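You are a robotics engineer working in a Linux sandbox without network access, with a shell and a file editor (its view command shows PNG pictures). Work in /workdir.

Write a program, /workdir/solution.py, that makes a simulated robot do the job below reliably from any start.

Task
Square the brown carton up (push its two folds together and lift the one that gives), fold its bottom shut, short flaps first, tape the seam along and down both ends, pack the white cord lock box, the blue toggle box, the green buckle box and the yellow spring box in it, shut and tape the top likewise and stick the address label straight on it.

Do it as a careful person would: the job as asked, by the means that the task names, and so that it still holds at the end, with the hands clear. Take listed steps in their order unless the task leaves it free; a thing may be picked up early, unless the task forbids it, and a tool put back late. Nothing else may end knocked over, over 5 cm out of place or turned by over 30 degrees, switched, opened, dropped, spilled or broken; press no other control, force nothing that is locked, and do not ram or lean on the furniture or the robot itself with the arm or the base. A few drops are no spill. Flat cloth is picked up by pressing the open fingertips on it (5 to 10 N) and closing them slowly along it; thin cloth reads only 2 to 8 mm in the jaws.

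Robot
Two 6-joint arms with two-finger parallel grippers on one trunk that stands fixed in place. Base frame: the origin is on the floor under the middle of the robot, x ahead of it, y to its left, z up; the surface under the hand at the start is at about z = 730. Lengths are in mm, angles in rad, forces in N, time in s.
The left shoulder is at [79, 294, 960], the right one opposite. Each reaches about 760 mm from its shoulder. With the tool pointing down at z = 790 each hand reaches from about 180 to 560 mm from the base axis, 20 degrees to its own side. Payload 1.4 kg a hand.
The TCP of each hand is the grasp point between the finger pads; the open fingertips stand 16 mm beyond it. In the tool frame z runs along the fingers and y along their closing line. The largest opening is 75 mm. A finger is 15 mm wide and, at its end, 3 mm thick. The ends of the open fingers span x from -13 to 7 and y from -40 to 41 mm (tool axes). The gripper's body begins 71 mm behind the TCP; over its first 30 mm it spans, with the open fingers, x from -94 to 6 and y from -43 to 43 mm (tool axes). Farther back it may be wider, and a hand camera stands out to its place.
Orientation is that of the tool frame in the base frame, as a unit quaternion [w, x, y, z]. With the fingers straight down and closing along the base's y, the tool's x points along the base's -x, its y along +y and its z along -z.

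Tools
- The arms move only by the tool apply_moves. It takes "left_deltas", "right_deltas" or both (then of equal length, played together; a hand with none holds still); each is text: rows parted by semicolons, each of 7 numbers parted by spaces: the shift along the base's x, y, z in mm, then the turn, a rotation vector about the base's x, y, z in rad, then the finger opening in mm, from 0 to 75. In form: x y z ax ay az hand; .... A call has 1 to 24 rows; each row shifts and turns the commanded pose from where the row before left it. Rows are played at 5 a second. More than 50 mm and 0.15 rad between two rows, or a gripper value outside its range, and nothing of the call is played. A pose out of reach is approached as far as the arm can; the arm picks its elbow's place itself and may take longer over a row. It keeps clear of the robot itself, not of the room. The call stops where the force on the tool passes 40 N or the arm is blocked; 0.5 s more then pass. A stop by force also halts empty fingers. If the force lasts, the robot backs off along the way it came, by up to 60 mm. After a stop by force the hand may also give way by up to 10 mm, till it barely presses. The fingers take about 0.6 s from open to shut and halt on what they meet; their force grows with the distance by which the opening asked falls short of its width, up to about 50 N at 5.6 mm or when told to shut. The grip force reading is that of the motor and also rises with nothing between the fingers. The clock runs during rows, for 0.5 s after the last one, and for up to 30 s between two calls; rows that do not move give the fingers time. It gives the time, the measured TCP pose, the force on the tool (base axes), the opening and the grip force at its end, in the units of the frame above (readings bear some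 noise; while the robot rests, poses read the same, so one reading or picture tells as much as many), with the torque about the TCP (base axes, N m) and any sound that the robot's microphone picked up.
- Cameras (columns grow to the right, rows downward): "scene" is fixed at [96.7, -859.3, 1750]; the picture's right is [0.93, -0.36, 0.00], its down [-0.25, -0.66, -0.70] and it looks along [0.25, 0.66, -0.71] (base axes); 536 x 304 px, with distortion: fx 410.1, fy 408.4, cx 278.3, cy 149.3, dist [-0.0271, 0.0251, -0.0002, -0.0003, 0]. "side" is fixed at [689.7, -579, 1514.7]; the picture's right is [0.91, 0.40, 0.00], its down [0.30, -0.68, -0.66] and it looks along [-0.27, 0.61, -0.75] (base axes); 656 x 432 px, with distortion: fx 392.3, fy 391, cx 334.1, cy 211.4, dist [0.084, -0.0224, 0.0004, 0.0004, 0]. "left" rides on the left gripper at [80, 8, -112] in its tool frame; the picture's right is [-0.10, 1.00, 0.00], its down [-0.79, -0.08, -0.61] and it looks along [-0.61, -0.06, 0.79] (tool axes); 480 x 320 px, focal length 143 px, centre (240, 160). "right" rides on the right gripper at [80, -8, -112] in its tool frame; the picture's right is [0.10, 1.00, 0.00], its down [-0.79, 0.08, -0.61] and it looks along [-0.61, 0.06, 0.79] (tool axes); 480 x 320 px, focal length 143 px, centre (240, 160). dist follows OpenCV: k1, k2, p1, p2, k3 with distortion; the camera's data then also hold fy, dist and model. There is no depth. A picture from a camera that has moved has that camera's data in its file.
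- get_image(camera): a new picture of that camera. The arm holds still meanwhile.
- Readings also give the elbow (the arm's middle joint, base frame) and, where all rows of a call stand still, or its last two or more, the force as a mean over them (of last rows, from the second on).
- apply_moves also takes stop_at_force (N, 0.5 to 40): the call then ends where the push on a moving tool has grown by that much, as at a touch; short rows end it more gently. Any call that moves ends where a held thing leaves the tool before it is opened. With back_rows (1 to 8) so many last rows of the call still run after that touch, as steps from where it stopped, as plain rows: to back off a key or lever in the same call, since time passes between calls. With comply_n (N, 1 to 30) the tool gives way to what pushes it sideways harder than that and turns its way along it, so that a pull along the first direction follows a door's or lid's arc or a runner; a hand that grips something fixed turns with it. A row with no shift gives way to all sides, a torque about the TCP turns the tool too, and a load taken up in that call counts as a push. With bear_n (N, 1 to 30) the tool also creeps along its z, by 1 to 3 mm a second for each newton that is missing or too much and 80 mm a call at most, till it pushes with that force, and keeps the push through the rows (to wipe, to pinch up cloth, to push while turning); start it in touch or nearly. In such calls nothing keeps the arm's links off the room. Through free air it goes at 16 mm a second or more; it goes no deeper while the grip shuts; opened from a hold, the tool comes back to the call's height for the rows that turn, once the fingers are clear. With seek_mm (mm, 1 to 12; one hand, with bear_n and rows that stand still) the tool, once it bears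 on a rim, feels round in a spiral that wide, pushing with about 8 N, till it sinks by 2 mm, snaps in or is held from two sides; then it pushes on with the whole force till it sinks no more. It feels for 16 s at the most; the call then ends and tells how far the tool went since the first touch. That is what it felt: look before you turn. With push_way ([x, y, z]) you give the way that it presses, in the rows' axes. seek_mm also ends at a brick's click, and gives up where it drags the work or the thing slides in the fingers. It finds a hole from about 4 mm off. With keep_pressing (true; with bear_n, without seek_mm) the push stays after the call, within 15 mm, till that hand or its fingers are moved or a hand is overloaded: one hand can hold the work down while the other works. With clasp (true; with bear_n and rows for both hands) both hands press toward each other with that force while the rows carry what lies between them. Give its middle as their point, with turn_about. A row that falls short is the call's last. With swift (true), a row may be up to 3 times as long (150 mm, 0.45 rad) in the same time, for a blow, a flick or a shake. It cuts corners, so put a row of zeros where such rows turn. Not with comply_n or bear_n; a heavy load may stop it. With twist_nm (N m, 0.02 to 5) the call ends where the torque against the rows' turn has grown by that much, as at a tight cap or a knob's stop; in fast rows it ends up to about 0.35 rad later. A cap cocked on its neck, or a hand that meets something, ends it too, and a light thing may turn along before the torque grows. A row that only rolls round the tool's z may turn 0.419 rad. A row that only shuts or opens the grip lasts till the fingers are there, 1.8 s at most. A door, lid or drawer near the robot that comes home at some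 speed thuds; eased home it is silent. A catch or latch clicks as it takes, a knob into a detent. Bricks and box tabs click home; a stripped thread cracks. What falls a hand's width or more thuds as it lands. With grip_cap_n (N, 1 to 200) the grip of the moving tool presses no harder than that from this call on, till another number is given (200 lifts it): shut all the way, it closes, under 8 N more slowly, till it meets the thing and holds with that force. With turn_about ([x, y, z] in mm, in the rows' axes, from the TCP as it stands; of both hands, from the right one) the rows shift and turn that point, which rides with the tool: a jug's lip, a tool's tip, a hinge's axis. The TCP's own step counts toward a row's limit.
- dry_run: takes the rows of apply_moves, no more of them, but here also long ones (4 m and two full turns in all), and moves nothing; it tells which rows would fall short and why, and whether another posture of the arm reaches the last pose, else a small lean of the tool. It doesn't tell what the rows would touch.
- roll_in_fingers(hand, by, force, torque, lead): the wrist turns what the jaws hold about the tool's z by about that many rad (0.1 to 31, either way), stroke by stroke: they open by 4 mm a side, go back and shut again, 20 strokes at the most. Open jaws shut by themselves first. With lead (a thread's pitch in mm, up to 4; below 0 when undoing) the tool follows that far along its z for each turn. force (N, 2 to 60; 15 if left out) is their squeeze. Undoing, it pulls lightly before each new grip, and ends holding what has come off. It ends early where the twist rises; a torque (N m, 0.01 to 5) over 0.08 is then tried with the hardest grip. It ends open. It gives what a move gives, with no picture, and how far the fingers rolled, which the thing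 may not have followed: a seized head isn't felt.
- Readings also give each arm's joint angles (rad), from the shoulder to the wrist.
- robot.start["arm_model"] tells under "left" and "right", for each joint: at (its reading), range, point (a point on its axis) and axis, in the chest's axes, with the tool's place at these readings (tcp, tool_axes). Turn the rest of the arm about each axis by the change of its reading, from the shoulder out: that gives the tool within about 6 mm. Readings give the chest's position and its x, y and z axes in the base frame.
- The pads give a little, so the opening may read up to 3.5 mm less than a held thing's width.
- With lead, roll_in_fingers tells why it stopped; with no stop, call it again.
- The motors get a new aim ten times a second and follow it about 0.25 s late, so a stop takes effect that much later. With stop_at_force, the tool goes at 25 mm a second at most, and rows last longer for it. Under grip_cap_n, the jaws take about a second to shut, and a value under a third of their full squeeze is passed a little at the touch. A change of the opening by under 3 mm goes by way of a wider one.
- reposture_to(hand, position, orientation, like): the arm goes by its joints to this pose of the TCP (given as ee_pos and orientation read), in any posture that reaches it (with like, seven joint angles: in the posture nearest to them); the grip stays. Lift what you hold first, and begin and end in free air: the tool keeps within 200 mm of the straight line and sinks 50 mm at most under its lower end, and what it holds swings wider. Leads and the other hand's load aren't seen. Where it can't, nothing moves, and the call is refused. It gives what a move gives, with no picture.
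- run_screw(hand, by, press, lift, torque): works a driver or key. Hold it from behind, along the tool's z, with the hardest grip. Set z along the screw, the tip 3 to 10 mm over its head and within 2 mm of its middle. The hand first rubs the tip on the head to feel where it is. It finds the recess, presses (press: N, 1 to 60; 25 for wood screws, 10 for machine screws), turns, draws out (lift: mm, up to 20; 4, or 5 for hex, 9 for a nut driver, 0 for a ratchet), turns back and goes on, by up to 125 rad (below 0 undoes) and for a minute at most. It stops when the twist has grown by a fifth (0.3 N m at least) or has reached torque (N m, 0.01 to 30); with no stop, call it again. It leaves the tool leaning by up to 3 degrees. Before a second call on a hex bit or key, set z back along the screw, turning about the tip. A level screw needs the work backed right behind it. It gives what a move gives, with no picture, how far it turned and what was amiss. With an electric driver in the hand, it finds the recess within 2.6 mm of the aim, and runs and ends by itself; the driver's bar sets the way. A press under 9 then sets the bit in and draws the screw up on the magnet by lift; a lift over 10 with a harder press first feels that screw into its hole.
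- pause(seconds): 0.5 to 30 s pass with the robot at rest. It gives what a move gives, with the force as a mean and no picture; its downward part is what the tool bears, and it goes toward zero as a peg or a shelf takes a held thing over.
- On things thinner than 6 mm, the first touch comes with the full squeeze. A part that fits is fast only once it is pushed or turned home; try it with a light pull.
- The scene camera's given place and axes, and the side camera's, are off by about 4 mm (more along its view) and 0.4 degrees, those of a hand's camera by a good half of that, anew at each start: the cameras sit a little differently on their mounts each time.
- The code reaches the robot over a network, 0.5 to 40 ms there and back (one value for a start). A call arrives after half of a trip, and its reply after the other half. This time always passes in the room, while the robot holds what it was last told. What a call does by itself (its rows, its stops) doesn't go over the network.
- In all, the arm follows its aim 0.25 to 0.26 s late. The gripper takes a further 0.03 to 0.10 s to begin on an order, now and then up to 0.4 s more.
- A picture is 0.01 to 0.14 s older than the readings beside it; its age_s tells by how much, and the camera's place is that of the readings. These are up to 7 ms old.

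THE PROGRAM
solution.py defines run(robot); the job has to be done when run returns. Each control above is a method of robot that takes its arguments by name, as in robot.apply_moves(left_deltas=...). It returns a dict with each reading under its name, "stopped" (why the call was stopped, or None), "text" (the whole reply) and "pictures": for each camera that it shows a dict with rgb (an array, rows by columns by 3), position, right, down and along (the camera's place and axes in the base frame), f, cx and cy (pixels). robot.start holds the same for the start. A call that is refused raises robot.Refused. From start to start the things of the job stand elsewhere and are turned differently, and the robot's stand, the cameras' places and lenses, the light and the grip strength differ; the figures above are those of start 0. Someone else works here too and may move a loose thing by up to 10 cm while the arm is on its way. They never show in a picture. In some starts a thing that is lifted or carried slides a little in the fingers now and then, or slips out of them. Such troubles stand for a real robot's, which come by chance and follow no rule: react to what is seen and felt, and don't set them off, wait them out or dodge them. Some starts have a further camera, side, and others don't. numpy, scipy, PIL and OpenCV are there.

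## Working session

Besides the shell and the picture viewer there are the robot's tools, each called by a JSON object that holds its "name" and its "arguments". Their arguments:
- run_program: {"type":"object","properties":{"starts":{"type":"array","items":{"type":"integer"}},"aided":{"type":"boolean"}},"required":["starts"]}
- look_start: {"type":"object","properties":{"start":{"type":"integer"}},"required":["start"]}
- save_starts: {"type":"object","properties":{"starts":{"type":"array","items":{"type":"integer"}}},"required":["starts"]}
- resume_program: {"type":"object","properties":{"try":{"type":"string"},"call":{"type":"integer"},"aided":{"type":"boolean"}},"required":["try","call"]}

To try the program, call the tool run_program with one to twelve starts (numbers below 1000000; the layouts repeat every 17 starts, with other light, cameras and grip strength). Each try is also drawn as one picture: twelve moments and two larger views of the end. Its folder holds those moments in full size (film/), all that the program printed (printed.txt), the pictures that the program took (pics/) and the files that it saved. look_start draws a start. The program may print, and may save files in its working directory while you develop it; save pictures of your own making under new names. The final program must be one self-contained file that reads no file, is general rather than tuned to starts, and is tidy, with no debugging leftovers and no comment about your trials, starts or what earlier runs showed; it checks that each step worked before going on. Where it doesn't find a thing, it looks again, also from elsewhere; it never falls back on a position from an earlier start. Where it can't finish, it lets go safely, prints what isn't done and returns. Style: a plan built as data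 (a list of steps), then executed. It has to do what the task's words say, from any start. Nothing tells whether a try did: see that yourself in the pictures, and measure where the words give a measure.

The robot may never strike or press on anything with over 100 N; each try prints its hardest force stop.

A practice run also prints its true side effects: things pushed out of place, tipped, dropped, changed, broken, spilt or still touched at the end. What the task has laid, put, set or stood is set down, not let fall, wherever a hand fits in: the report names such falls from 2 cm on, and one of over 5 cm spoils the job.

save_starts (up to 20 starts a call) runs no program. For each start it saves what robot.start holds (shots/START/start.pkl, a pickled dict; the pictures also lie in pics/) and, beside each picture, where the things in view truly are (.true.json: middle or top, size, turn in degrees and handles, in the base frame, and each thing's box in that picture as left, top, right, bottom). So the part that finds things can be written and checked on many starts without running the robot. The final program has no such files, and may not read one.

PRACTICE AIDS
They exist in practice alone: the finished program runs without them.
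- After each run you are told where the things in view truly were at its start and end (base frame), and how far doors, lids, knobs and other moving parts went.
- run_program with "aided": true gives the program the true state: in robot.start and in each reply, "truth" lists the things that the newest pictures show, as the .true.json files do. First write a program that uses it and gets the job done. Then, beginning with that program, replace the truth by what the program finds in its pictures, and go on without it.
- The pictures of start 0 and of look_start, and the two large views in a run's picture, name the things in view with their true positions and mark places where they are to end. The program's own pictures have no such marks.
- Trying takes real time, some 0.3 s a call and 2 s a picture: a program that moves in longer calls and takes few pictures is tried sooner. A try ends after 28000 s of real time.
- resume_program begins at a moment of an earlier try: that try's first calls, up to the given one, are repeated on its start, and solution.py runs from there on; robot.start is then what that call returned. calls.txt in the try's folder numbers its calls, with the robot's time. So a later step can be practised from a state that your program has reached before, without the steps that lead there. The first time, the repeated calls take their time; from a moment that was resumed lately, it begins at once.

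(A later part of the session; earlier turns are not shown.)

{"name": "run_program", "arguments": {"starts": [104,105,106,107,110,111,112,113,114,115,116,118], "aided": false}}

```text
start 104: the program ran to its end; ended at 1232 s after 547 calls; force stops 1, the hardest at 42 N; side effects: none; picture: runs/088_start104/film.png
truly, at the start (base frame, mm): white cord lock box middle [174.0, 461.0, 748.0], turned 48.0 degrees; brown carton inside top [299.0, 249.0, 808.0], turned -36.0 degrees; blue toggle box middle [71.0, 510.0, 748.0], turned 40.0 degrees; green buckle box middle [411.0, 482.0, 748.0], turned -129.0 degrees; yellow spring box middle [277.0, 647.0, 748.0], turned -162.0 degrees; address label middle [710.0, 202.0, 805.0], turned -50.0 degrees; brown carton back bottom flap middle [394.0, 125.0, 741.0], turned to 0.0 degrees (shut 90.0, open 0.0); brown carton right bottom flap middle [425.0, 108.0, 734.0], turned to -0.0 degrees (shut 90.0, open 0.0); brown carton front bottom flap middle [273.0, 214.0, 732.0], turned to 0.0 degrees (shut 90.0, open 0.0); brown carton left bottom flap middle [247.0, 238.0, 738.0], turned to 0.0 degrees (shut 90.0, open 0.0); brown carton back wall middle [444.0, 193.0, 741.0], turned to 178.0 degrees (shut 90.0, open 0.0); brown carton right wall middle [472.0, 172.0, 734.0], turned to 2.0 degrees (shut 90.0, open 0.0); brown carton left wall middle [295.0, 302.0, 738.0], turned to 2.0 degrees (shut 90.0, open 0.0); brown carton left top flap middle [342.0, 367.0, 738.0], turned to 0.0 degrees (shut 90.0, open 0.0); brown carton back top flap middle [493.0, 260.0, 741.0], turned to 0.0 degrees (shut 90.0, open 0.0); brown carton right top flap middle [519.0, 237.0, 734.0], turned to -0.0 degrees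 (shut 90.0, open 0.0)
truly, at the end (base frame, mm): white cord lock box middle [330.0, 552.0, 748.0], turned 2.0 degrees; blue toggle box middle [71.0, 510.0, 748.0], turned 40.0 degrees; green buckle box middle [411.0, 482.0, 748.0], turned -129.0 degrees; yellow spring box middle [277.0, 647.0, 748.0], turned -162.0 degrees; address label middle [710.0, 202.0, 805.0], turned -50.0 degrees; carton leaflet middle [563.0, 671.0, 863.0], turned -44.0 degrees
truly, parts that move: brown carton back bottom flap turns from 90 (shut) to 0 (open) degrees: 0 at the start, -1.2 to 0.1 on the way, -1.1 at the end; brown carton right bottom flap turns from 90 (shut) to 0 (open) degrees: -0 at the start, -0 to 1.3 on the way, 1.2 at the end; brown carton front bottom flap turns from 90 (shut) to 0 (open) degrees: 0 at the start, -0.4 to 1 on the way, -0.4 at the end; brown carton left bottom flap turns from 90 (shut) to 0 (open) degrees: 0 at the start, 0 to 2.4 on the way, 1.2 at the end; brown carton back wall turns from 90 (shut) to 0 (open) degrees: 178 at the start, 45 to 178 on the way, 118.5 at the end; brown carton right wall turns from 90 (shut) to 0 (open) degrees: 2 at the start, 2 to 135 on the way, 61.5 at the end; brown carton left wall turns from 90 (shut) to 0 (open) degrees: 2 at the start, 2 to 135 on the way, 61.5 at the end; brown carton left top flap turns from 90 (shut) to 0 (open) degrees: 0 at the start, 0 to 0 on the way, 0 at the end
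square the carton up: no room for the hands
stand the carton bottom up: not yet as it should be
stand the carton bottom up: not yet as it should be
stand the carton bottom up: not yet as it should be
stand the carton bottom up: not yet as it should be
stand the carton bottom up: not yet as it should be
fold the short bottom flaps: the arm stopped (stopped in row 19 (left hand): the force on the tool passed its limit at 42 N (the readings are from after the stop); the commanded pose is now the measured one)
fold the short bottom flaps: the carton is not to be seen
fold the short bottom flaps: the carton is not to be seen
fold the short bottom flaps: the carton is not to be seen
fold the short bottom flaps: the carton is not to be seen
fold the short bottom flaps: the carton is not to be seen
fold the short bottom flaps: the carton is not to be seen
fold the short bottom flaps: the carton is not to be seen
Not done: fold the short bottom flaps; fold the far bottom flap; fold the near bottom flap; lay the tape gun ready; tape the bottom from one end; turn the carton round; tape the bottom from the other end; lay the carton on its side; stand the carton top up; pack box 1 of 4; pack box 2 of 4; pack box 3 of 4; pack box 4 of 4; fold the short top flaps; fold the far top flap; fold the near top flap; lay the tape gun ready; tape the top from one end; turn the carton round; tape the top from the other end; stick the address label on; press the address label down; put the tape gun back; take the hands away and see the label lie straight

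start 105: the program ran to its end; ended at 1755 s after 1036 calls; force stops 0; side effects: none; picture: runs/088_start105/film.png
truly, at the start (base frame, mm): white cord lock box middle [338.0, 340.0, 748.0], turned 19.0 degrees; brown carton inside top [427.0, 41.0, 808.0], turned -99.0 degrees; blue toggle box middle [306.0, 223.0, 748.0], turned -28.0 degrees; green buckle box middle [527.0, 240.0, 748.0], turned 88.0 degrees; yellow spring box middle [605.0, 399.0, 748.0], turned 111.0 degrees; address label middle [632.0, -307.0, 805.0], turned -54.0 degrees; brown carton back bottom flap middle [359.0, -100.0, 741.0], turned to 0.0 degrees (shut 90.0, open 0.0); brown carton back wall middle [441.0, -113.0, 741.0], turned to 178.0 degrees (shut 90.0, open 0.0); brown carton front bottom flap middle [383.0, 48.0, 732.0], turned to 0.0 degrees (shut 90.0, open 0.0); brown carton left bottom flap middle [392.0, 82.0, 738.0], turned to 0.0 degrees (shut 90.0, open 0.0); brown carton left wall middle [471.0, 69.0, 738.0], turned to 2.0 degrees (shut 90.0, open 0.0); brown carton back top flap middle [524.0, -127.0, 741.0], turned to 0.0 degrees (shut 90.0, open 0.0); brown carton front top flap middle [548.0, 21.0, 732.0], turned to 0.0 degrees (shut 90.0, open 0.0); brown carton left top flap middle [550.0, 57.0, 738.0], turned to 0.0 degrees (shut 90.0, open 0.0); carton leaflet middle [732.0, 84.0, 863.0], turned -105.0 degrees; red tape gun middle [400.0, -430.0, 759.0], turned -10.0 degrees
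truly, at the end (base frame, mm): brown carton middle [505.0, -10.0, 777.0], turned -51.0 degrees; white cord lock box middle [424.0, -14.0, 755.0], turned -140.0 degrees; blue toggle box middle [465.0, -60.0, 753.0], turned -142.0 degrees; green buckle box middle [411.0, -17.0, 791.0], turned -140.0 degrees; yellow spring box middle [451.0, -60.0, 789.0], turned 38.0 degrees; address label middle [486.0, -190.0, 784.0], turned 41.0 degrees; red tape gun middle [401.0, -375.0, 759.0], turned 72.0 degrees; brown carton back top flap middle [416.0, -83.0, 823.0], turned to 89.9 degrees (shut 90.0, open 0.0); brown carton back wall middle [387.0, -107.0, 777.0], turned to 90.5 degrees (shut 90.0, open 0.0); brown carton right top flap middle [492.0, -116.0, 813.0], turned to 99.0 degrees (shut 90.0, open 0.0); brown carton right wall middle [516.0, -146.0, 777.0], turned to 89.5 degrees (shut 90.0, open 0.0); label feeder middle [572.0, -289.0, 767.0], turned -52.0 degrees; brown carton left top flap middle [400.0, -1.0, 819.0], turned to 90.0 degrees (shut 90.0, open 0.0); brown carton front top flap middle [476.0, -34.0, 823.0], turned to 90.3 degrees (shut 90.0, open 0.0); brown carton back bottom flap middle [416.0, -83.0, 732.0], turned to 90.0 degrees (shut 90.0, open 0.0); brown carton left wall middle [376.0, 28.0, 777.0], turned to 89.5 degrees (shut 90.0, open 0.0)
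truly, parts that move: brown carton back bottom flap turns from 90 (shut) to 0 (open) degrees: 0 at the start, 0 to 90.9 on the way, 90 at the end; brown carton back wall turns from 90 (shut) to 0 (open) degrees: 178 at the start, 45 to 178 on the way, 90.5 at the end; brown carton front bottom flap turns from 90 (shut) to 0 (open) degrees: 0 at the start, 0 to 91 on the way, 90 at the end; brown carton left bottom flap turns from 90 (shut) to 0 (open) degrees: 0 at the start, 0 to 163.8 on the way, 89.7 at the end; brown carton left wall turns from 90 (shut) to 0 (open) degrees: 2 at the start, 2 to 135 on the way, 89.5 at the end; brown carton back top flap turns from 90 (shut) to 0 (open) degrees: 0 at the start, -1 to 90.8 on the way, 89.9 at the end; brown carton front top flap turns from 90 (shut) to 0 (open) degrees: 0 at the start, -0.3 to 90.4 on the way, 90.3 at the end; brown carton left top flap turns from 90 (shut) to 0 (open) degrees: 0 at the start, 0 to 97.2 on the way, 90 at the end
stick the address label on: the stuck label is not to be seen
stick the address label on: the label is lost
stick the address label on: the stuck label is not to be seen
stick the address label on: the stuck label is not to be seen
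stick the address label on: the stuck label is not to be seen
stick the address label on: the stuck label is not to be seen
stick the address label on: the stuck label is not to be seen
stick the address label on: the stuck label is not to be seen
Not done: stick the address label on; press the address label down; put the tape gun back; take the hands away and see the label lie straight

start 106: the program ran to its end; ended at 1913 s after 1111 calls; force stops 1, the hardest at 40 N; side effects: pk label is still touched; picture: runs/088_start106/film.png
truly, at the start (base frame, mm): white cord lock box middle [525.0, 378.0, 748.0], turned 149.0 degrees; brown carton inside top [408.0, 23.0, 808.0], turned -90.0 degrees; blue toggle box middle [325.0, 371.0, 748.0], turned -108.0 degrees; green buckle box middle [616.0, 167.0, 748.0], turned -173.0 degrees; yellow spring box middle [493.0, 209.0, 748.0], turned 143.0 degrees; address label middle [643.0, -357.0, 805.0], turned -90.0 degrees; brown carton front bottom flap middle [364.0, 23.0, 732.0], turned to 0.0 degrees (shut 90.0, open 0.0); brown carton back bottom flap middle [364.0, -127.0, 741.0], turned to 0.0 degrees (shut 90.0, open 0.0); brown carton left bottom flap middle [368.0, 58.0, 738.0], turned to 0.0 degrees (shut 90.0, open 0.0); brown carton right bottom flap middle [368.0, -162.0, 734.0], turned to -0.0 degrees (shut 90.0, open 0.0); brown carton back wall middle [448.0, -127.0, 741.0], turned to 178.0 degrees (shut 90.0, open 0.0); brown carton left wall middle [448.0, 58.0, 738.0], turned to 2.0 degrees (shut 90.0, open 0.0); brown carton right wall middle [448.0, -162.0, 734.0], turned to 2.0 degrees (shut 90.0, open 0.0); brown carton front top flap middle [532.0, 23.0,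 732.0], turned to 0.0 degrees (shut 90.0, open 0.0); brown carton left top flap middle [528.0, 58.0, 738.0], turned to 0.0 degrees (shut 90.0, open 0.0); brown carton back top flap middle [532.0, -127.0, 741.0], turned to 0.0 degrees (shut 90.0, open 0.0)
truly, at the end (base frame, mm): brown carton middle [477.0, 20.0, 777.0], turned -103.0 degrees; white cord lock box middle [413.0, 81.0, 755.0], turned -13.0 degrees; brown carton inside top [402.0, 36.0, 738.0], turned -103.0 degrees; blue toggle box middle [412.0, 21.0, 752.0], turned -11.0 degrees; green buckle box middle [413.0, 90.0, 791.0], turned -11.0 degrees; yellow spring box middle [404.0, 25.0, 788.0], turned -11.0 degrees; address label middle [329.0, -375.0, 937.0], turned 0.0 degrees; red tape gun middle [381.0, -434.0, 759.0], turned 67.0 degrees; brown carton left top flap middle [419.0, 106.0, 820.0], turned to 89.7 degrees (shut 90.0, open 0.0); brown carton left wall middle [426.0, 144.0, 778.0], turned to 88.4 degrees (shut 90.0, open 0.0); brown carton back top flap middle [363.0, 41.0, 824.0], turned to 89.3 degrees (shut 90.0, open 0.0); brown carton back wall middle [326.0, 49.0, 778.0], turned to 91.6 degrees (shut 90.0, open 0.0); brown carton right wall middle [377.0, -75.0, 778.0], turned to 88.4 degrees (shut 90.0, open 0.0); brown carton left bottom flap middle [418.0, 106.0, 736.0], turned to 89.7 degrees (shut 90.0, open 0.0); brown carton right top flap middle [384.0, -38.0, 814.0], turned to 98.6 degrees (shut 90.0, open 0.0); brown carton front top flap middle [440.0, 28.0, 823.0], turned to 89.8 degrees (shut 90.0, open 0.0)
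truly, parts that move: brown carton front bottom flap turns from 90 (shut) to 0 (open) degrees: 0 at the start, 0 to 90.6 on the way, 89.8 at the end; brown carton back bottom flap turns from 90 (shut) to 0 (open) degrees: 0 at the start, 0 to 90.8 on the way, 89.7 at the end; brown carton left bottom flap turns from 90 (shut) to 0 (open) degrees: 0 at the start, 0 to 163.6 on the way, 89.7 at the end; brown carton right bottom flap turns from 90 (shut) to 0 (open) degrees: -0 at the start, -0 to 163 on the way, 91.7 at the end; brown carton back wall turns from 90 (shut) to 0 (open) degrees: 178 at the start, 45 to 178 on the way, 91.6 at the end; brown carton left wall turns from 90 (shut) to 0 (open) degrees: 2 at the start, 2 to 135 on the way, 88.4 at the end; brown carton right wall turns from 90 (shut) to 0 (open) degrees: 2 at the start, 2 to 135 on the way, 88.4 at the end; brown carton front top flap turns from 90 (shut) to 0 (open) degrees: 0 at the start, -20.7 to 90.3 on the way, 89.8 at the end
stick the address label on: the arm stopped (stopped in row 1 (right hand): the force on the tool passed its limit at 40 N (the readings are from after the stop); the commanded pose is now the measured one)
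stick the address label on: the label is not to be seen
stick the address label on: the label is not to be seen
stick the address label on: the carton has moved
stick the address label on: the label is not to be seen
stick the address label on: no room for the hands
stick the address label on: the carton has moved
stick the address label on: the carton has moved
Not done: stick the address label on; press the address label down; put the tape gun back; take the hands away and see the label lie straight

start 107: the program ran to its end; ended at 1903 s after 1093 calls; force stops 0; side effects: none; picture: runs/088_start107/film.png
truly, at the start (base frame, mm): white cord lock box middle [430.0, 217.0, 748.0], turned -160.0 degrees; brown carton inside top [435.0, -37.0, 808.0], turned -48.0 degrees; blue toggle box middle [477.0, 323.0, 748.0], turned -153.0 degrees; green buckle box middle [626.0, 172.0, 748.0], turned 34.0 degrees; yellow spring box middle [599.0, 427.0, 748.0], turned 106.0 degrees; address label middle [790.0, -240.0, 805.0], turned -116.0 degrees; brown carton left bottom flap middle [381.0, -38.0, 738.0], turned to 0.0 degrees (shut 90.0, open 0.0); brown carton front bottom flap middle [402.0, -66.0, 732.0], turned to 0.0 degrees (shut 90.0, open 0.0); brown carton left wall middle [441.0, 16.0, 738.0], turned to 2.0 degrees (shut 90.0, open 0.0); brown carton left top flap middle [500.0, 69.0, 738.0], turned to 0.0 degrees (shut 90.0, open 0.0); brown carton back bottom flap middle [502.0, -178.0, 741.0], turned to 0.0 degrees (shut 90.0, open 0.0); brown carton front top flap middle [527.0, 46.0, 732.0], turned to 0.0 degrees (shut 90.0, open 0.0); brown carton back wall middle [564.0, -122.0, 741.0], turned to 178.0 degrees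 (shut 90.0, open 0.0); brown carton back top flap middle [627.0, -66.0, 741.0], turned to 0.0 degrees (shut 90.0, open 0.0)
truly, at the end (base frame, mm): brown carton middle [534.0, 43.0, 777.0], turned -103.0 degrees; white cord lock box middle [468.0, 110.0, 755.0], turned -12.0 degrees; brown carton inside top [459.0, 60.0, 738.0], turned -103.0 degrees; blue toggle box middle [461.0, 45.0, 753.0], turned -13.0 degrees; green buckle box middle [473.0, 124.0, 791.0], turned 168.0 degrees; yellow spring box middle [462.0, 63.0, 790.0], turned 169.0 degrees; address label middle [425.0, 67.0, 825.0], turned -11.0 degrees; brown carton left top flap middle [476.0, 130.0, 819.0], turned to 89.9 degrees (shut 90.0, open 0.0); brown carton left wall middle [483.0, 167.0, 777.0], turned to 88.4 degrees (shut 90.0, open 0.0); brown carton back top flap middle [421.0, 65.0, 823.0], turned to 90.2 degrees (shut 90.0, open 0.0); brown carton back wall middle [384.0, 73.0, 777.0], turned to 91.6 degrees (shut 90.0, open 0.0); red tape gun middle [530.0, -369.0, 759.0], turned -8.0 degrees; brown carton right wall middle [435.0, -51.0, 777.0], turned to 88.4 degrees (shut 90.0, open 0.0); brown carton left bottom flap middle [476.0, 130.0, 735.0], turned to 89.7 degrees (shut 90.0, open 0.0); brown carton front top flap middle [497.0, 52.0, 823.0], turned to 90.1 degrees (shut 90.0, open 0.0); brown carton right top flap middle [442.0, -14.0, 813.0], turned to 98.8 degrees (shut 90.0, open 0.0)
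truly, parts that move: brown carton left bottom flap turns from 90 (shut) to 0 (open) degrees: 0 at the start, 0 to 163.6 on the way, 89.7 at the end; brown carton front bottom flap turns from 90 (shut) to 0 (open) degrees: 0 at the start, -1.5 to 90.6 on the way, 90 at the end; brown carton left wall turns from 90 (shut) to 0 (open) degrees: 2 at the start, 2 to 135 on the way, 88.4 at the end; brown carton left top flap turns from 90 (shut) to 0 (open) degrees: 0 at the start, 0 to 97.6 on the way, 89.9 at the end; brown carton back bottom flap turns from 90 (shut) to 0 (open) degrees: 0 at the start, -1.4 to 90.5 on the way, 90 at the end; brown carton front top flap turns from 90 (shut) to 0 (open) degrees: 0 at the start, -1.1 to 90.3 on the way, 90.1 at the end; brown carton back wall turns from 90 (shut) to 0 (open) degrees: 178 at the start, 45 to 178 on the way, 91.6 at the end; brown carton back top flap turns from 90 (shut) to 0 (open) degrees: 0 at the start, -1.5 to 90.6 on the way, 90.2 at the end
open the flat carton: not yet as it should be
stand the carton bottom up: not yet as it should be
The carton is packed, taped and labelled.

start 110: the program ran to its end; ended at 1716 s after 984 calls; force stops 0; side effects: none; picture: runs/088_start110/film.png
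truly, at the start (base frame, mm): brown carton middle [362.0, 39.0, 732.0], turned -82.0 degrees; white cord lock box middle [350.0, 257.0, 748.0], turned 120.0 degrees; brown carton inside top [322.0, 34.0, 808.0], turned -82.0 degrees; blue toggle box middle [375.0, 363.0, 748.0], turned 6.0 degrees; green buckle box middle [483.0, 292.0, 748.0], turned -109.0 degrees; yellow spring box middle [568.0, 93.0, 748.0], turned 106.0 degrees; address label middle [534.0, -266.0, 805.0], turned -110.0 degrees; brown carton back bottom flap middle [300.0, -121.0, 741.0], turned to 0.0 degrees (shut 90.0, open 0.0); brown carton front bottom flap middle [279.0, 27.0, 732.0], turned to 0.0 degrees (shut 90.0, open 0.0); brown carton left bottom flap middle [277.0, 63.0, 738.0], turned to 0.0 degrees (shut 90.0, open 0.0); brown carton right bottom flap middle [309.0, -155.0, 734.0], turned to -0.0 degrees (shut 90.0, open 0.0); brown carton back wall middle [383.0, -109.0, 741.0], turned to 178.0 degrees (shut 90.0, open 0.0); brown carton left wall middle [357.0, 74.0, 738.0], turned to 2.0 degrees (shut 90.0, open 0.0); brown carton right wall middle [388.0, -144.0, 734.0], turned to 2.0 degrees (shut 90.0, open 0.0); brown carton back top flap middle [466.0, -97.0, 741.0], turned to 0.0 degrees (shut 90.0, open 0.0); brown carton front top flap middle [445.0, 51.0, 732.0], turned to 0.0 degrees (shut 90.0, open 0.0)
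truly, at the end (base frame, mm): brown carton middle [490.0, 19.0, 777.0], turned -118.0 degrees; white cord lock box middle [446.0, 102.0, 755.0], turned -31.0 degrees; brown carton inside top [423.0, 55.0, 738.0], turned -118.0 degrees; blue toggle box middle [427.0, 40.0, 751.0], turned 152.0 degrees; green buckle box middle [448.0, 104.0, 791.0], turned -31.0 degrees; yellow spring box middle [431.0, 46.0, 787.0], turned -29.0 degrees; address label middle [387.0, 70.0, 825.0], turned -28.0 degrees; brown carton back top flap middle [387.0, 71.0, 823.0], turned to 90.2 degrees (shut 90.0, open 0.0); brown carton left top flap middle [458.0, 118.0, 819.0], turned to 89.9 degrees (shut 90.0, open 0.0); brown carton back wall middle [354.0, 89.0, 777.0], turned to 91.5 degrees (shut 90.0, open 0.0); red tape gun middle [474.0, -431.0, 759.0], turned 0.0 degrees; brown carton left wall middle [475.0, 152.0, 777.0], turned to 88.5 degrees (shut 90.0, open 0.0); brown carton right wall middle [369.0, -44.0, 777.0], turned to 88.5 degrees (shut 90.0, open 0.0); label feeder middle [559.0, -274.0, 767.0], turned -110.0 degrees; brown carton left bottom flap middle [458.0, 118.0, 735.0], turned to 89.7 degrees (shut 90.0, open 0.0); brown carton right top flap middle [386.0, -11.0, 813.0], turned to 99.3 degrees (shut 90.0, open 0.0)
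truly, parts that move: brown carton back bottom flap turns from 90 (shut) to 0 (open) degrees: 0 at the start, 0 to 90.7 on the way, 90 at the end; brown carton front bottom flap turns from 90 (shut) to 0 (open) degrees: 0 at the start, 0 to 90.6 on the way, 90 at the end; brown carton left bottom flap turns from 90 (shut) to 0 (open) degrees: 0 at the start, 0 to 163.4 on the way, 89.7 at the end; brown carton right bottom flap turns from 90 (shut) to 0 (open) degrees: -0 at the start, -0 to 163.3 on the way, 95.8 at the end; brown carton back wall turns from 90 (shut) to 0 (open) degrees: 178 at the start, 45 to 178 on the way, 91.5 at the end; brown carton left wall turns from 90 (shut) to 0 (open) degrees: 2 at the start, 2 to 135 on the way, 88.5 at the end; brown carton right wall turns from 90 (shut) to 0 (open) degrees: 2 at the start, 2 to 135 on the way, 88.5 at the end; brown carton back top flap turns from 90 (shut) to 0 (open) degrees: 0 at the start, -0.6 to 90.6 on the way, 90.2 at the end
The carton is packed, taped and labelled.

start 111: the program ran to its end; ended at 1586 s after 918 calls; force stops 0; side effects: none; picture: runs/088_start111/film.png
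truly, at the start (base frame, mm): white cord lock box middle [373.0, 212.0, 748.0], turned -74.0 degrees; brown carton inside top [414.0, 15.0, 808.0], turned -106.0 degrees; blue toggle box middle [292.0, 322.0, 748.0], turned 14.0 degrees; green buckle box middle [547.0, 243.0, 748.0], turned 58.0 degrees; yellow spring box middle [434.0, 345.0, 748.0], turned -71.0 degrees; address label middle [685.0, -301.0, 805.0], turned -91.0 degrees; brown carton back bottom flap middle [329.0, -116.0, 741.0], turned to 0.0 degrees (shut 90.0, open 0.0); brown carton right bottom flap middle [322.0, -151.0, 734.0], turned to -0.0 degrees (shut 90.0, open 0.0); brown carton back wall middle [409.0, -140.0, 741.0], turned to 178.0 degrees (shut 90.0, open 0.0); brown carton front bottom flap middle [371.0, 27.0, 732.0], turned to 0.0 degrees (shut 90.0, open 0.0); brown carton right wall middle [399.0, -174.0, 734.0], turned to 2.0 degrees (shut 90.0, open 0.0); brown carton left bottom flap middle [385.0, 60.0, 738.0], turned to 0.0 degrees (shut 90.0, open 0.0); brown carton left wall middle [461.0, 37.0, 738.0], turned to 2.0 degrees (shut 90.0, open 0.0); brown carton back top flap middle [489.0, -164.0, 741.0], turned to 0.0 degrees (shut 90.0, open 0.0); brown carton right top flap middle [476.0, -197.0, 734.0], turned to -0.0 degrees (shut 90.0, open 0.0); brown carton front top flap middle [532.0, -20.0, 732.0], turned to 0.0 degrees (shut 90.0, open 0.0)
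truly, at the end (base frame, mm): white cord lock box middle [421.0, -6.0, 755.0], turned -144.0 degrees; brown carton inside top [430.0, -66.0, 738.0], turned -55.0 degrees; blue toggle box middle [457.0, -57.0, 751.0], turned -148.0 degrees; green buckle box middle [415.0, 2.0, 791.0], turned -147.0 degrees; yellow spring box middle [452.0, -49.0, 787.0], turned 35.0 degrees; address label middle [406.0, -88.0, 825.0], turned 36.0 degrees; red tape gun middle [438.0, -409.0, 759.0], turned -19.0 degrees; brown carton back top flap middle [396.0, -84.0, 823.0], turned to 90.3 degrees (shut 90.0, open 0.0); brown carton back wall middle [365.0, -106.0, 777.0], turned to 88.3 degrees (shut 90.0, open 0.0); brown carton right top flap middle [472.0, -124.0, 813.0], turned to 99.3 degrees (shut 90.0, open 0.0); brown carton right wall middle [493.0, -156.0, 777.0], turned to 91.7 degrees (shut 90.0, open 0.0); brown carton back bottom flap middle [396.0, -84.0, 732.0], turned to 90.0 degrees (shut 90.0, open 0.0); brown carton right bottom flap middle [472.0, -124.0, 739.0], turned to 94.6 degrees (shut 90.0, open 0.0); brown carton front top flap middle [462.0, -44.0, 823.0], turned to 90.1 degrees (shut 90.0, open 0.0); brown carton left wall middle [365.0, 28.0, 777.0], turned to 91.7 degrees (shut 90.0, open 0.0); brown carton left top flap middle [386.0, -4.0, 819.0], turned to 90.0 degrees (shut 90.0, open 0.0)
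truly, parts that move: brown carton back bottom flap turns from 90 (shut) to 0 (open) degrees: 0 at the start, 0 to 90.7 on the way, 90 at the end; brown carton right bottom flap turns from 90 (shut) to 0 (open) degrees: -0 at the start, -0 to 163.2 on the way, 94.6 at the end; brown carton back wall turns from 90 (shut) to 0 (open) degrees: 178 at the start, 45 to 178 on the way, 88.3 at the end; brown carton front bottom flap turns from 90 (shut) to 0 (open) degrees: 0 at the start, 0 to 90.7 on the way, 90 at the end; brown carton right wall turns from 90 (shut) to 0 (open) degrees: 2 at the start, 2 to 135 on the way, 91.7 at the end; brown carton left bottom flap turns from 90 (shut) to 0 (open) degrees: 0 at the start, 0 to 163.7 on the way, 89.7 at the end; brown carton left wall turns from 90 (shut) to 0 (open) degrees: 2 at the start, 2 to 135 on the way, 91.7 at the end; brown carton back top flap turns from 90 (shut) to 0 (open) degrees: 0 at the start, -1.9 to 90.6 on the way, 90.3 at the end
pack box 1 of 4: the white cord lock box has moved
The carton is packed, taped and labelled.

start 112: the program ran to its end; ended at 2875 s after 1484 calls; force stops 0; side effects: none; picture: runs/088_start112/film.png
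truly, at the start (base frame, mm): white cord lock box middle [570.0, 158.0, 748.0], turned 14.0 degrees; brown carton inside top [472.0, -46.0, 808.0], turned -96.0 degrees; blue toggle box middle [483.0, 324.0, 748.0], turned -38.0 degrees; green buckle box middle [713.0, 143.0, 748.0], turned 82.0 degrees; yellow spring box middle [691.0, 337.0, 748.0], turned 1.0 degrees; address label middle [680.0, -236.0, 805.0], turned -107.0 degrees; brown carton back bottom flap middle [411.0, -190.0, 741.0], turned to 0.0 degrees (shut 90.0, open 0.0); brown carton front bottom flap middle [428.0, -41.0, 732.0], turned to 0.0 degrees (shut 90.0, open 0.0); brown carton left bottom flap middle [436.0, -7.0, 738.0], turned to 0.0 degrees (shut 90.0, open 0.0); brown carton right bottom flap middle [411.0, -226.0, 734.0], turned to -0.0 degrees (shut 90.0, open 0.0); brown carton back wall middle [495.0, -199.0, 741.0], turned to 178.0 degrees (shut 90.0, open 0.0); brown carton left wall middle [515.0, -16.0, 738.0], turned to 2.0 degrees (shut 90.0, open 0.0); brown carton right wall middle [491.0, -235.0, 734.0], turned to 2.0 degrees (shut 90.0, open 0.0); brown carton back top flap middle [578.0, -209.0, 741.0], turned to 0.0 degrees (shut 90.0, open 0.0); brown carton front top flap middle [595.0, -60.0, 732.0], turned to 0.0 degrees (shut 90.0, open 0.0); brown carton left top flap middle [595.0, -24.0, 738.0], turned to 0.0 degrees (shut 90.0, open 0.0)
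truly, at the end (base frame, mm): brown carton middle [566.0, 55.0, 777.0], turned -95.0 degrees; white cord lock box middle [503.0, 50.0, 751.0], turned 174.0 degrees; blue toggle box middle [495.0, 111.0, 755.0], turned 172.0 degrees; green buckle box middle [488.0, 61.0, 789.0], turned 173.0 degrees; yellow spring box middle [505.0, 121.0, 791.0], turned 172.0 degrees; address label middle [457.0, 66.0, 825.0], turned -5.0 degrees; brown carton left top flap middle [497.0, 134.0, 819.0], turned to 89.9 degrees (shut 90.0, open 0.0); brown carton left wall middle [500.0, 172.0, 777.0], turned to 88.5 degrees (shut 90.0, open 0.0); brown carton back top flap middle [451.0, 62.0, 823.0], turned to 90.2 degrees (shut 90.0, open 0.0); brown carton back wall middle [413.0, 66.0, 777.0], turned to 91.5 degrees (shut 90.0, open 0.0); brown carton left bottom flap middle [497.0, 134.0, 735.0], turned to 89.7 degrees (shut 90.0, open 0.0); red tape gun middle [551.0, -417.0, 759.0], turned -5.0 degrees; brown carton right wall middle [479.0, -51.0, 777.0], turned to 88.5 degrees (shut 90.0, open 0.0); brown carton front top flap middle [528.0, 59.0, 823.0], turned to 90.1 degrees (shut 90.0, open 0.0); brown carton right top flap middle [482.0, -13.0, 813.0], turned to 98.8 degrees (shut 90.0, open 0.0); brown carton back bottom flap middle [451.0, 62.0, 732.0], turned to 90.0 degrees (shut 90.0, open 0.0)
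truly, parts that move: brown carton back bottom flap turns from 90 (shut) to 0 (open) degrees: 0 at the start, 0 to 90.6 on the way, 90 at the end; brown carton front bottom flap turns from 90 (shut) to 0 (open) degrees: 0 at the start, 0 to 90.6 on the way, 90 at the end; brown carton left bottom flap turns from 90 (shut) to 0 (open) degrees: 0 at the start, 0 to 163.5 on the way, 89.7 at the end; brown carton right bottom flap turns from 90 (shut) to 0 (open) degrees: -0 at the start, -0 to 163.7 on the way, 93.9 at the end; brown carton back wall turns from 90 (shut) to 0 (open) degrees: 178 at the start, 45 to 178 on the way, 91.5 at the end; brown carton left wall turns from 90 (shut) to 0 (open) degrees: 2 at the start, 2 to 135 on the way, 88.5 at the end; brown carton right wall turns from 90 (shut) to 0 (open) degrees: 2 at the start, 2 to 135 on the way, 88.5 at the end; brown carton back top flap turns from 90 (shut) to 0 (open) degrees: 0 at the start, -0.1 to 90.6 on the way, 90.2 at the end
pack box 4 of 4: no box can be taken
pack box 4 of 4: no box can be taken
pack box 4 of 4: no box can be taken
pack box 4 of 4: no box can be taken
pack box 4 of 4: the carton does not get to its place
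pack box 4 of 4: the carton does not get to its place
pack box 4 of 4: the carton does not get to its place
The carton is packed, taped and labelled.

start 113: the program ran to its end; ended at 1625 s after 949 calls; force stops 0; side effects: none; picture: runs/088_start113/film.png
truly, at the start (base frame, mm): white cord lock box middle [595.0, 243.0, 748.0], turned -92.0 degrees; brown carton inside top [357.0, 84.0, 808.0], turned -62.0 degrees; blue toggle box middle [619.0, 440.0, 748.0], turned -49.0 degrees; green buckle box middle [408.0, 334.0, 748.0], turned -169.0 degrees; yellow spring box middle [446.0, 452.0, 748.0], turned -135.0 degrees; address label middle [623.0, -159.0, 805.0], turned -111.0 degrees; red tape gun middle [566.0, -358.0, 759.0], turned 1.0 degrees; brown carton left wall middle [375.0, 133.0, 738.0], turned to 2.0 degrees (shut 90.0, open 0.0); brown carton left bottom flap middle [305.0, 96.0, 738.0], turned to 0.0 degrees (shut 90.0, open 0.0); brown carton left top flap middle [446.0, 171.0, 738.0], turned to 0.0 degrees (shut 90.0, open 0.0); brown carton front bottom flap middle [318.0, 63.0, 732.0], turned to 0.0 degrees (shut 90.0, open 0.0); brown carton front top flap middle [466.0, 142.0, 732.0], turned to 0.0 degrees (shut 90.0, open 0.0); brown carton right bottom flap middle [408.0, -99.0, 734.0], turned to -0.0 degrees (shut 90.0, open 0.0); label feeder middle [648.0, -168.0, 767.0], turned -111.0 degrees; brown carton back bottom flap middle [388.0, -70.0, 741.0], turned to 0.0 degrees (shut 90.0, open 0.0); first sideboard drawer middle [622.0, -735.0, 914.0], slid to 0.0 (shut 0.0, open 300.0)
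truly, at the end (base frame, mm): white cord lock box middle [440.0, 111.0, 755.0], turned 171.0 degrees; brown carton inside top [423.0, 56.0, 738.0], turned -97.0 degrees; blue toggle box middle [424.0, 46.0, 751.0], turned 172.0 degrees; green buckle box middle [431.0, 123.0, 791.0], turned -7.0 degrees; yellow spring box middle [425.0, 58.0, 787.0], turned -8.0 degrees; address label middle [390.0, 56.0, 826.0], turned -6.0 degrees; brown carton left top flap middle [432.0, 129.0, 819.0], turned to 89.9 degrees (shut 90.0, open 0.0); brown carton left wall middle [437.0, 167.0, 777.0], turned to 90.2 degrees (shut 90.0, open 0.0); brown carton back top flap middle [385.0, 61.0, 823.0], turned to 90.2 degrees (shut 90.0, open 0.0); brown carton back wall middle [347.0, 66.0, 777.0], turned to 89.8 degrees (shut 90.0, open 0.0); brown carton left bottom flap middle [432.0, 129.0, 735.0], turned to 89.7 degrees (shut 90.0, open 0.0); brown carton right wall middle [409.0, -55.0, 777.0], turned to 90.2 degrees (shut 90.0, open 0.0); brown carton front top flap middle [461.0, 51.0, 823.0], turned to 90.2 degrees (shut 90.0, open 0.0); brown carton right top flap middle [414.0, -18.0, 813.0], turned to 99.3 degrees (shut 90.0, open 0.0); brown carton back bottom flap middle [385.0, 61.0, 732.0], turned to 90.0 degrees (shut 90.0, open 0.0); red tape gun middle [569.0, -360.0, 759.0], turned 0.0 degrees
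truly, parts that move: brown carton left wall turns from 90 (shut) to 0 (open) degrees: 2 at the start, 2 to 135 on the way, 90.2 at the end; brown carton left bottom flap turns from 90 (shut) to 0 (open) degrees: 0 at the start, 0 to 164 on the way, 89.7 at the end; brown carton left top flap turns from 90 (shut) to 0 (open) degrees: 0 at the start, 0 to 97.7 on the way, 89.9 at the end; brown carton front bottom flap turns from 90 (shut) to 0 (open) degrees: 0 at the start, 0 to 90.9 on the way, 90 at the end; brown carton front top flap turns from 90 (shut) to 0 (open) degrees: 0 at the start, -0.5 to 90.3 on the way, 90.2 at the end; brown carton right bottom flap turns from 90 (shut) to 0 (open) degrees: -0 at the start, -0 to 163.4 on the way, 96.3 at the end; brown carton back bottom flap turns from 90 (shut) to 0 (open) degrees: 0 at the start, 0 to 90.9 on the way, 90 at the end; first sideboard drawer slides from 0 (shut) to 300 (open) mm: 0 at the start, 0 to 0 on the way, 0 at the end
The carton is packed, taped and labelled.

start 114: the program ran to its end; ended at 1355 s after 762 calls; force stops 0; side effects: none; picture: runs/088_start114/film.png
truly, at the start (base frame, mm): brown carton middle [313.0, 14.0, 732.0], turned -78.0 degrees; white cord lock box middle [428.0, 255.0, 748.0], turned 20.0 degrees; brown carton inside top [274.0, 6.0, 808.0], turned -78.0 degrees; blue toggle box middle [240.0, 374.0, 748.0], turned -153.0 degrees; green buckle box middle [542.0, 69.0, 748.0], turned -104.0 degrees; yellow spring box middle [406.0, 441.0, 748.0], turned -133.0 degrees; address label middle [543.0, -307.0, 805.0], turned -90.0 degrees; brown carton front bottom flap middle [231.0, -3.0, 732.0], turned to 0.0 degrees (shut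 90.0, open 0.0); brown carton left bottom flap middle [227.0, 32.0, 738.0], turned to 0.0 degrees (shut 90.0, open 0.0); brown carton back bottom flap middle [261.0, -149.0, 741.0], turned to 0.0 degrees (shut 90.0, open 0.0); brown carton left wall middle [305.0, 49.0, 738.0], turned to 2.0 degrees (shut 90.0, open 0.0); brown carton back wall middle [343.0, -132.0, 741.0], turned to 178.0 degrees (shut 90.0, open 0.0); brown carton front top flap middle [395.0, 31.0, 732.0], turned to 0.0 degrees (shut 90.0, open 0.0); brown carton left top flap middle [384.0, 65.0, 738.0], turned to 0.0 degrees (shut 90.0, open 0.0); brown carton back top flap middle [425.0, -115.0, 741.0], turned to 0.0 degrees (shut 90.0, open 0.0); red tape gun middle [376.0, -407.0, 759.0], turned 0.0 degrees
truly, at the end (base frame, mm): brown carton middle [402.0, -3.0, 777.0], turned 99.0 degrees; brown carton inside top [478.0, 9.0, 738.0], turned 99.0 degrees; blue toggle box middle [472.0, 21.0, 752.0], turned -170.0 degrees; green buckle box middle [486.0, -50.0, 791.0], turned -174.0 degrees; yellow spring box middle [406.0, 441.0, 748.0], turned -133.0 degrees; address label middle [543.0, -307.0, 805.0], turned -90.0 degrees; red tape gun middle [371.0, -345.0, 759.0], turned 72.0 degrees; brown carton right top flap middle [459.0, 123.0, 857.0], turned to 0.0 degrees (shut 90.0, open 0.0); brown carton left top flap middle [495.0, -98.0, 857.0], turned to 0.0 degrees (shut 90.0, open 0.0); brown carton right wall middle [460.0, 123.0, 777.0], turned to 87.4 degrees (shut 90.0, open 0.0); brown carton front top flap middle [402.0, -2.0, 861.0], turned to 0.9 degrees (shut 90.0, open 0.0); brown carton left wall middle [495.0, -98.0, 777.0], turned to 87.4 degrees (shut 90.0, open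 0.0); label feeder middle [569.0, -307.0, 767.0], turned -90.0 degrees; brown carton right bottom flap middle [467.0, 86.0, 739.0], turned to 95.2 degrees (shut 90.0, open 0.0); brown carton left bottom flap middle [487.0, -60.0, 736.0], turned to 89.9 degrees (shut 90.0, open 0.0)
truly, parts that move: brown carton front bottom flap turns from 90 (shut) to 0 (open) degrees: 0 at the start, -1.5 to 90.6 on the way, 90.2 at the end; brown carton left bottom flap turns from 90 (shut) to 0 (open) degrees: 0 at the start, 0 to 161.2 on the way, 89.9 at the end; brown carton back bottom flap turns from 90 (shut) to 0 (open) degrees: 0 at the start, -1.5 to 90.6 on the way, 90.2 at the end; brown carton left wall turns from 90 (shut) to 0 (open) degrees: 2 at the start, 2 to 135 on the way, 87.4 at the end; brown carton back wall turns from 90 (shut) to 0 (open) degrees: 178 at the start, 45 to 178 on the way, 92.6 at the end; brown carton front top flap turns from 90 (shut) to 0 (open) degrees: 0 at the start, -0.8 to 1.9 on the way, 0.9 at the end; brown carton left top flap turns from 90 (shut) to 0 (open) degrees: 0 at the start, 0 to 0 on the way, 0 at the end; brown carton back top flap turns from 90 (shut) to 0 (open) degrees: 0 at the start, -1.7 to 1.1 on the way, -0 at the end
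turn the carton round: the green buckle box has moved
pack box 4 of 4: the yellow spring box is no longer where it was
pack box 4 of 4: the yellow spring box is no longer where it was
pack box 4 of 4: the yellow spring box is no longer where it was
pack box 4 of 4: the yellow spring box is no longer where it was
pack box 4 of 4: the yellow spring box is no longer where it was
pack box 4 of 4: the yellow spring box is no longer where it was
pack box 4 of 4: the yellow spring box is no longer where it was
pack box 4 of 4: the yellow spring box is no longer where it was
Not done: pack box 4 of 4; fold the short top flaps; fold the far top flap; fold the near top flap; lay the tape gun ready; tape the top from one end; turn the carton round; tape the top from the other end; stick the address label on; press the address label down; put the tape gun back; take the hands away and see the label lie straight

start 115: the program ran to its end; ended at 1775 s after 1033 calls; force stops 0; side effects: none; picture: runs/088_start115/film.png
truly, at the start (base frame, mm): white cord lock box middle [285.0, 203.0, 748.0], turned 167.0 degrees; brown carton inside top [321.0, -12.0, 808.0], turned -108.0 degrees; blue toggle box middle [428.0, 278.0, 748.0], turned -100.0 degrees; green buckle box middle [444.0, 391.0, 748.0], turned 150.0 degrees; yellow spring box middle [243.0, 337.0, 748.0], turned -137.0 degrees; address label middle [618.0, -326.0, 805.0], turned -111.0 degrees; brown carton front bottom flap middle [279.0, 1.0, 732.0], turned to 0.0 degrees (shut 90.0, open 0.0); brown carton back bottom flap middle [233.0, -142.0, 741.0], turned to 0.0 degrees (shut 90.0, open 0.0); brown carton left bottom flap middle [293.0, 33.0, 738.0], turned to 0.0 degrees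 (shut 90.0, open 0.0); brown carton back wall middle [313.0, -167.0, 741.0], turned to 178.0 degrees (shut 90.0, open 0.0); brown carton left wall middle [370.0, 9.0, 738.0], turned to 2.0 degrees (shut 90.0, open 0.0); brown carton front top flap middle [439.0, -50.0, 732.0], turned to 0.0 degrees (shut 90.0, open 0.0); brown carton back top flap middle [393.0, -193.0, 741.0], turned to 0.0 degrees (shut 90.0, open 0.0); brown carton left top flap middle [446.0, -15.0, 738.0], turned to 0.0 degrees (shut 90.0, open 0.0); red tape gun middle [367.0, -430.0, 759.0], turned 8.0 degrees
truly, at the end (base frame, mm): brown carton middle [511.0, 61.0, 777.0], turned -90.0 degrees; white cord lock box middle [440.0, 112.0, 755.0], turned -2.0 degrees; brown carton inside top [435.0, 61.0, 738.0], turned -90.0 degrees; blue toggle box middle [444.0, 51.0, 751.0], turned 0.0 degrees; yellow spring box middle [445.0, 57.0, 787.0], turned -2.0 degrees; address label middle [403.0, 61.0, 826.0], turned 0.0 degrees; red tape gun middle [368.0, -428.0, 759.0], turned 8.0 degrees; brown carton left top flap middle [435.0, 133.0, 819.0], turned to 89.8 degrees (shut 90.0, open 0.0); brown carton left wall middle [434.0, 171.0, 777.0], turned to 88.6 degrees (shut 90.0, open 0.0); brown carton back top flap middle [396.0, 57.0, 823.0], turned to 90.0 degrees (shut 90.0, open 0.0); brown carton back wall middle [358.0, 57.0, 777.0], turned to 91.4 degrees (shut 90.0, open 0.0); brown carton left bottom flap middle [435.0, 133.0, 735.0], turned to 89.7 degrees (shut 90.0, open 0.0); brown carton front top flap middle [473.0, 61.0, 823.0], turned to 90.1 degrees (shut 90.0, open 0.0); brown carton right wall middle [435.0, -53.0, 777.0], turned to 88.6 degrees (shut 90.0, open 0.0);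 brown carton back bottom flap middle [396.0, 57.0, 732.0], turned to 90.0 degrees (shut 90.0, open 0.0); brown carton right top flap middle [434.0, -15.0, 813.0], turned to 99.3 degrees (shut 90.0, open 0.0)
truly, parts that move: brown carton front bottom flap turns from 90 (shut) to 0 (open) degrees: 0 at the start, -1.5 to 90.7 on the way, 90 at the end; brown carton back bottom flap turns from 90 (shut) to 0 (open) degrees: 0 at the start, -1.4 to 90.6 on the way, 90 at the end; brown carton left bottom flap turns from 90 (shut) to 0 (open) degrees: 0 at the start, 0 to 162.3 on the way, 89.7 at the end; brown carton back wall turns from 90 (shut) to 0 (open) degrees: 178 at the start, 45 to 178 on the way, 91.4 at the end; brown carton left wall turns from 90 (shut) to 0 (open) degrees: 2 at the start, 2 to 135 on the way, 88.6 at the end; brown carton front top flap turns from 90 (shut) to 0 (open) degrees: 0 at the start, -0.5 to 90.3 on the way, 90.1 at the end; brown carton back top flap turns from 90 (shut) to 0 (open) degrees: 0 at the start, -0.8 to 90.6 on the way, 90 at the end; brown carton left top flap turns from 90 (shut) to 0 (open) degrees: 0 at the start, 0 to 97.3 on the way, 89.8 at the end
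pack box 1 of 4: no box can be taken
pack box 4 of 4: the arm stopped (stopped in row 8 (left hand): the held thing left the tool; the commanded pose is now the measured one)
The carton is packed, taped and labelled.

start 116: the program ran to its end; ended at 1973 s after 963 calls; force stops 0; side effects: none; picture: runs/088_start116/film.png
truly, at the start (base frame, mm): white cord lock box middle [544.0, 272.0, 748.0], turned -104.0 degrees; brown carton inside top [435.0, 57.0, 808.0], turned -83.0 degrees; blue toggle box middle [667.0, 385.0, 748.0], turned 144.0 degrees; green buckle box middle [483.0, 432.0, 748.0], turned 172.0 degrees; yellow spring box middle [604.0, 493.0, 748.0], turned -177.0 degrees; address label middle [745.0, -164.0, 805.0], turned -115.0 degrees; brown carton back bottom flap middle [408.0, -97.0, 741.0], turned to 0.0 degrees (shut 90.0, open 0.0); brown carton front bottom flap middle [391.0, 52.0, 732.0], turned to 0.0 degrees (shut 90.0, open 0.0); brown carton left bottom flap middle [391.0, 87.0, 738.0], turned to 0.0 degrees (shut 90.0, open 0.0); brown carton right bottom flap middle [416.0, -131.0, 734.0], turned to -0.0 degrees (shut 90.0, open 0.0); brown carton left wall middle [470.0, 97.0, 738.0], turned to 2.0 degrees (shut 90.0, open 0.0); brown carton back wall middle [491.0, -87.0, 741.0], turned to 178.0 degrees (shut 90.0, open 0.0); brown carton right wall middle [495.0, -122.0, 734.0], turned to 2.0 degrees (shut 90.0, open 0.0); brown carton left top flap middle [550.0, 106.0, 738.0], turned to 0.0 degrees (shut 90.0, open 0.0); brown carton front top flap middle [558.0, 71.0, 732.0], turned to 0.0 degrees (shut 90.0, open 0.0); brown carton back top flap middle [575.0, -78.0, 741.0], turned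 to 0.0 degrees (shut 90.0, open 0.0)
truly, at the end (base frame, mm): white cord lock box middle [507.0, -7.0, 755.0], turned 45.0 degrees; brown carton inside top [537.0, -49.0, 738.0], turned -43.0 degrees; blue toggle box middle [554.0, -49.0, 752.0], turned 49.0 degrees; yellow spring box middle [545.0, -44.0, 788.0], turned 46.0 degrees; address label middle [745.0, -164.0, 805.0], turned -115.0 degrees; red tape gun middle [449.0, -389.0, 759.0], turned 76.0 degrees; brown carton back wall middle [487.0, -108.0, 778.0], turned to 91.5 degrees (shut 90.0, open 0.0); brown carton back top flap middle [513.0, -80.0, 823.0], turned to 90.1 degrees (shut 90.0, open 0.0); brown carton left wall middle [456.0, 25.0, 777.0], turned to 88.5 degrees (shut 90.0, open 0.0); brown carton left top flap middle [485.0, 0.0, 819.0], turned to 89.9 degrees (shut 90.0, open 0.0); brown carton back bottom flap middle [513.0, -80.0, 732.0], turned to 89.9 degrees (shut 90.0, open 0.0); brown carton right top flap middle [592.0, -101.0, 813.0], turned to 99.7 degrees (shut 90.0, open 0.0); brown carton front top flap middle [563.0, -21.0, 823.0], turned to 90.2 degrees (shut 90.0, open 0.0); brown carton right wall middle [620.0, -126.0, 777.0], turned to 88.5 degrees (shut 90.0, open 0.0)
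truly, parts that move: brown carton back bottom flap turns from 90 (shut) to 0 (open) degrees: 0 at the start, -0.3 to 90.8 on the way, 89.9 at the end; brown carton front bottom flap turns from 90 (shut) to 0 (open) degrees: 0 at the start, -0.2 to 90.5 on the way, 90 at the end; brown carton left bottom flap turns from 90 (shut) to 0 (open) degrees: 0 at the start, 0 to 162.5 on the way, 89.7 at the end; brown carton right bottom flap turns from 90 (shut) to 0 (open) degrees: -0 at the start, -0 to 163.6 on the way, 93.9 at the end; brown carton left wall turns from 90 (shut) to 0 (open) degrees: 2 at the start, 2 to 135 on the way, 88.5 at the end; brown carton back wall turns from 90 (shut) to 0 (open) degrees: 178 at the start, 45 to 178 on the way, 91.5 at the end; brown carton right wall turns from 90 (shut) to 0 (open) degrees: 2 at the start, 2 to 135 on the way, 88.5 at the end; brown carton left top flap turns from 90 (shut) to 0 (open) degrees: 0 at the start, 0 to 97.3 on the way, 89.9 at the end
pack box 1 of 4: the white cord lock box has moved
tape the top from the other end: no place to work on the carton
tape the top from the other end: no place to work on the carton
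tape the top from the other end: no place to work on the carton
tape the top from the other end: no place to work on the carton
tape the top from the other end: no place to work on the carton
tape the top from the other end: no place to work on the carton
tape the top from the other end: no place to work on the carton
tape the top from the other end: no place to work on the carton
Not done: tape the top from the other end; stick the address label on; press the address label down; put the tape gun back; take the hands away and see the label lie straight

start 118: the program ran to its end; ended at 1692 s after 1000 calls; force stops 0; side effects: none; picture: runs/088_start118/film.png
truly, at the start (base frame, mm): white cord lock box middle [316.0, 262.0, 748.0], turned -95.0 degrees; brown carton inside top [366.0, -13.0, 808.0], turned -67.0 degrees; blue toggle box middle [673.0, 347.0, 748.0], turned 12.0 degrees; green buckle box middle [608.0, 132.0, 748.0], turned -152.0 degrees; yellow spring box middle [426.0, 333.0, 748.0], turned 42.0 degrees; address label middle [705.0, -303.0, 805.0], turned -72.0 degrees; brown carton front bottom flap middle [325.0, -31.0, 732.0], turned to 0.0 degrees (shut 90.0, open 0.0); brown carton back bottom flap middle [384.0, -169.0, 741.0], turned to 0.0 degrees (shut 90.0, open 0.0); brown carton left bottom flap middle [315.0, 3.0, 738.0], turned to 0.0 degrees (shut 90.0, open 0.0); brown carton right bottom flap middle [401.0, -199.0, 734.0], turned to -0.0 degrees (shut 90.0, open 0.0); brown carton back wall middle [461.0, -136.0, 741.0], turned to 178.0 degrees (shut 90.0, open 0.0); brown carton left wall middle [388.0, 35.0, 738.0], turned to 2.0 degrees (shut 90.0, open 0.0); brown carton front top flap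 middle [479.0, 35.0, 732.0], turned to 0.0 degrees (shut 90.0, open 0.0); brown carton left top flap middle [462.0, 66.0, 738.0], turned to 0.0 degrees (shut 90.0, open 0.0); brown carton back top flap middle [538.0, -103.0, 741.0], turned to 0.0 degrees (shut 90.0, open 0.0); red tape gun middle [478.0, -339.0, 759.0], turned -1.0 degrees
truly, at the end (base frame, mm): brown carton middle [511.0, 33.0, 777.0], turned -108.0 degrees; white cord lock box middle [454.0, 104.0, 755.0], turned 160.0 degrees; brown carton inside top [438.0, 57.0, 738.0], turned -108.0 degrees; blue toggle box middle [435.0, 45.0, 751.0], turned 163.0 degrees; green buckle box middle [469.0, 111.0, 791.0], turned -20.0 degrees; yellow spring box middle [442.0, 54.0, 787.0], turned 160.0 degrees; address label middle [405.0, 63.0, 826.0], turned -18.0 degrees; brown carton left top flap middle [462.0, 125.0, 819.0], turned to 90.0 degrees (shut 90.0, open 0.0); brown carton left wall middle [473.0, 162.0, 777.0], turned to 88.5 degrees (shut 90.0, open 0.0); brown carton back top flap middle [400.0, 66.0, 823.0], turned to 90.3 degrees (shut 90.0, open 0.0); red tape gun middle [491.0, -341.0, 759.0], turned -1.0 degrees; brown carton back wall middle [364.0, 78.0, 777.0], turned to 91.5 degrees (shut 90.0, open 0.0); brown carton right wall middle [402.0, -51.0, 777.0], turned to 88.5 degrees (shut 90.0, open 0.0); brown carton left bottom flap middle [462.0, 125.0, 735.0], turned to 89.7 degrees (shut 90.0, open 0.0); brown carton front top flap middle [475.0, 45.0, 823.0], turned to 90.1 degrees (shut 90.0, open 0.0); brown carton right top flap middle [413.0, -15.0, 813.0], turned to 99.3 degrees (shut 90.0, open 0.0)
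truly, parts that move: brown carton front bottom flap turns from 90 (shut) to 0 (open) degrees: 0 at the start, 0 to 90.7 on the way, 90 at the end; brown carton back bottom flap turns from 90 (shut) to 0 (open) degrees: 0 at the start, 0 to 90.7 on the way, 90 at the end; brown carton left bottom flap turns from 90 (shut) to 0 (open) degrees: 0 at the start, 0 to 164 on the way, 89.7 at the end; brown carton right bottom flap turns from 90 (shut) to 0 (open) degrees: -0 at the start, -0 to 163.7 on the way, 95.1 at the end; brown carton back wall turns from 90 (shut) to 0 (open) degrees: 178 at the start, 45 to 178 on the way, 91.5 at the end; brown carton left wall turns from 90 (shut) to 0 (open) degrees: 2 at the start, 2 to 135 on the way, 88.5 at the end; brown carton front top flap turns from 90 (shut) to 0 (open) degrees: 0 at the start, -0.5 to 90.4 on the way, 90.1 at the end; brown carton left top flap turns from 90 (shut) to 0 (open) degrees: 0 at the start, 0 to 97.2 on the way, 90 at the end
tape the top from the other end: the arm stopped (stopped in row 17 (right hand): the held thing left the tool; the commanded pose is now the measured one)
The carton is packed, taped and labelled.
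```

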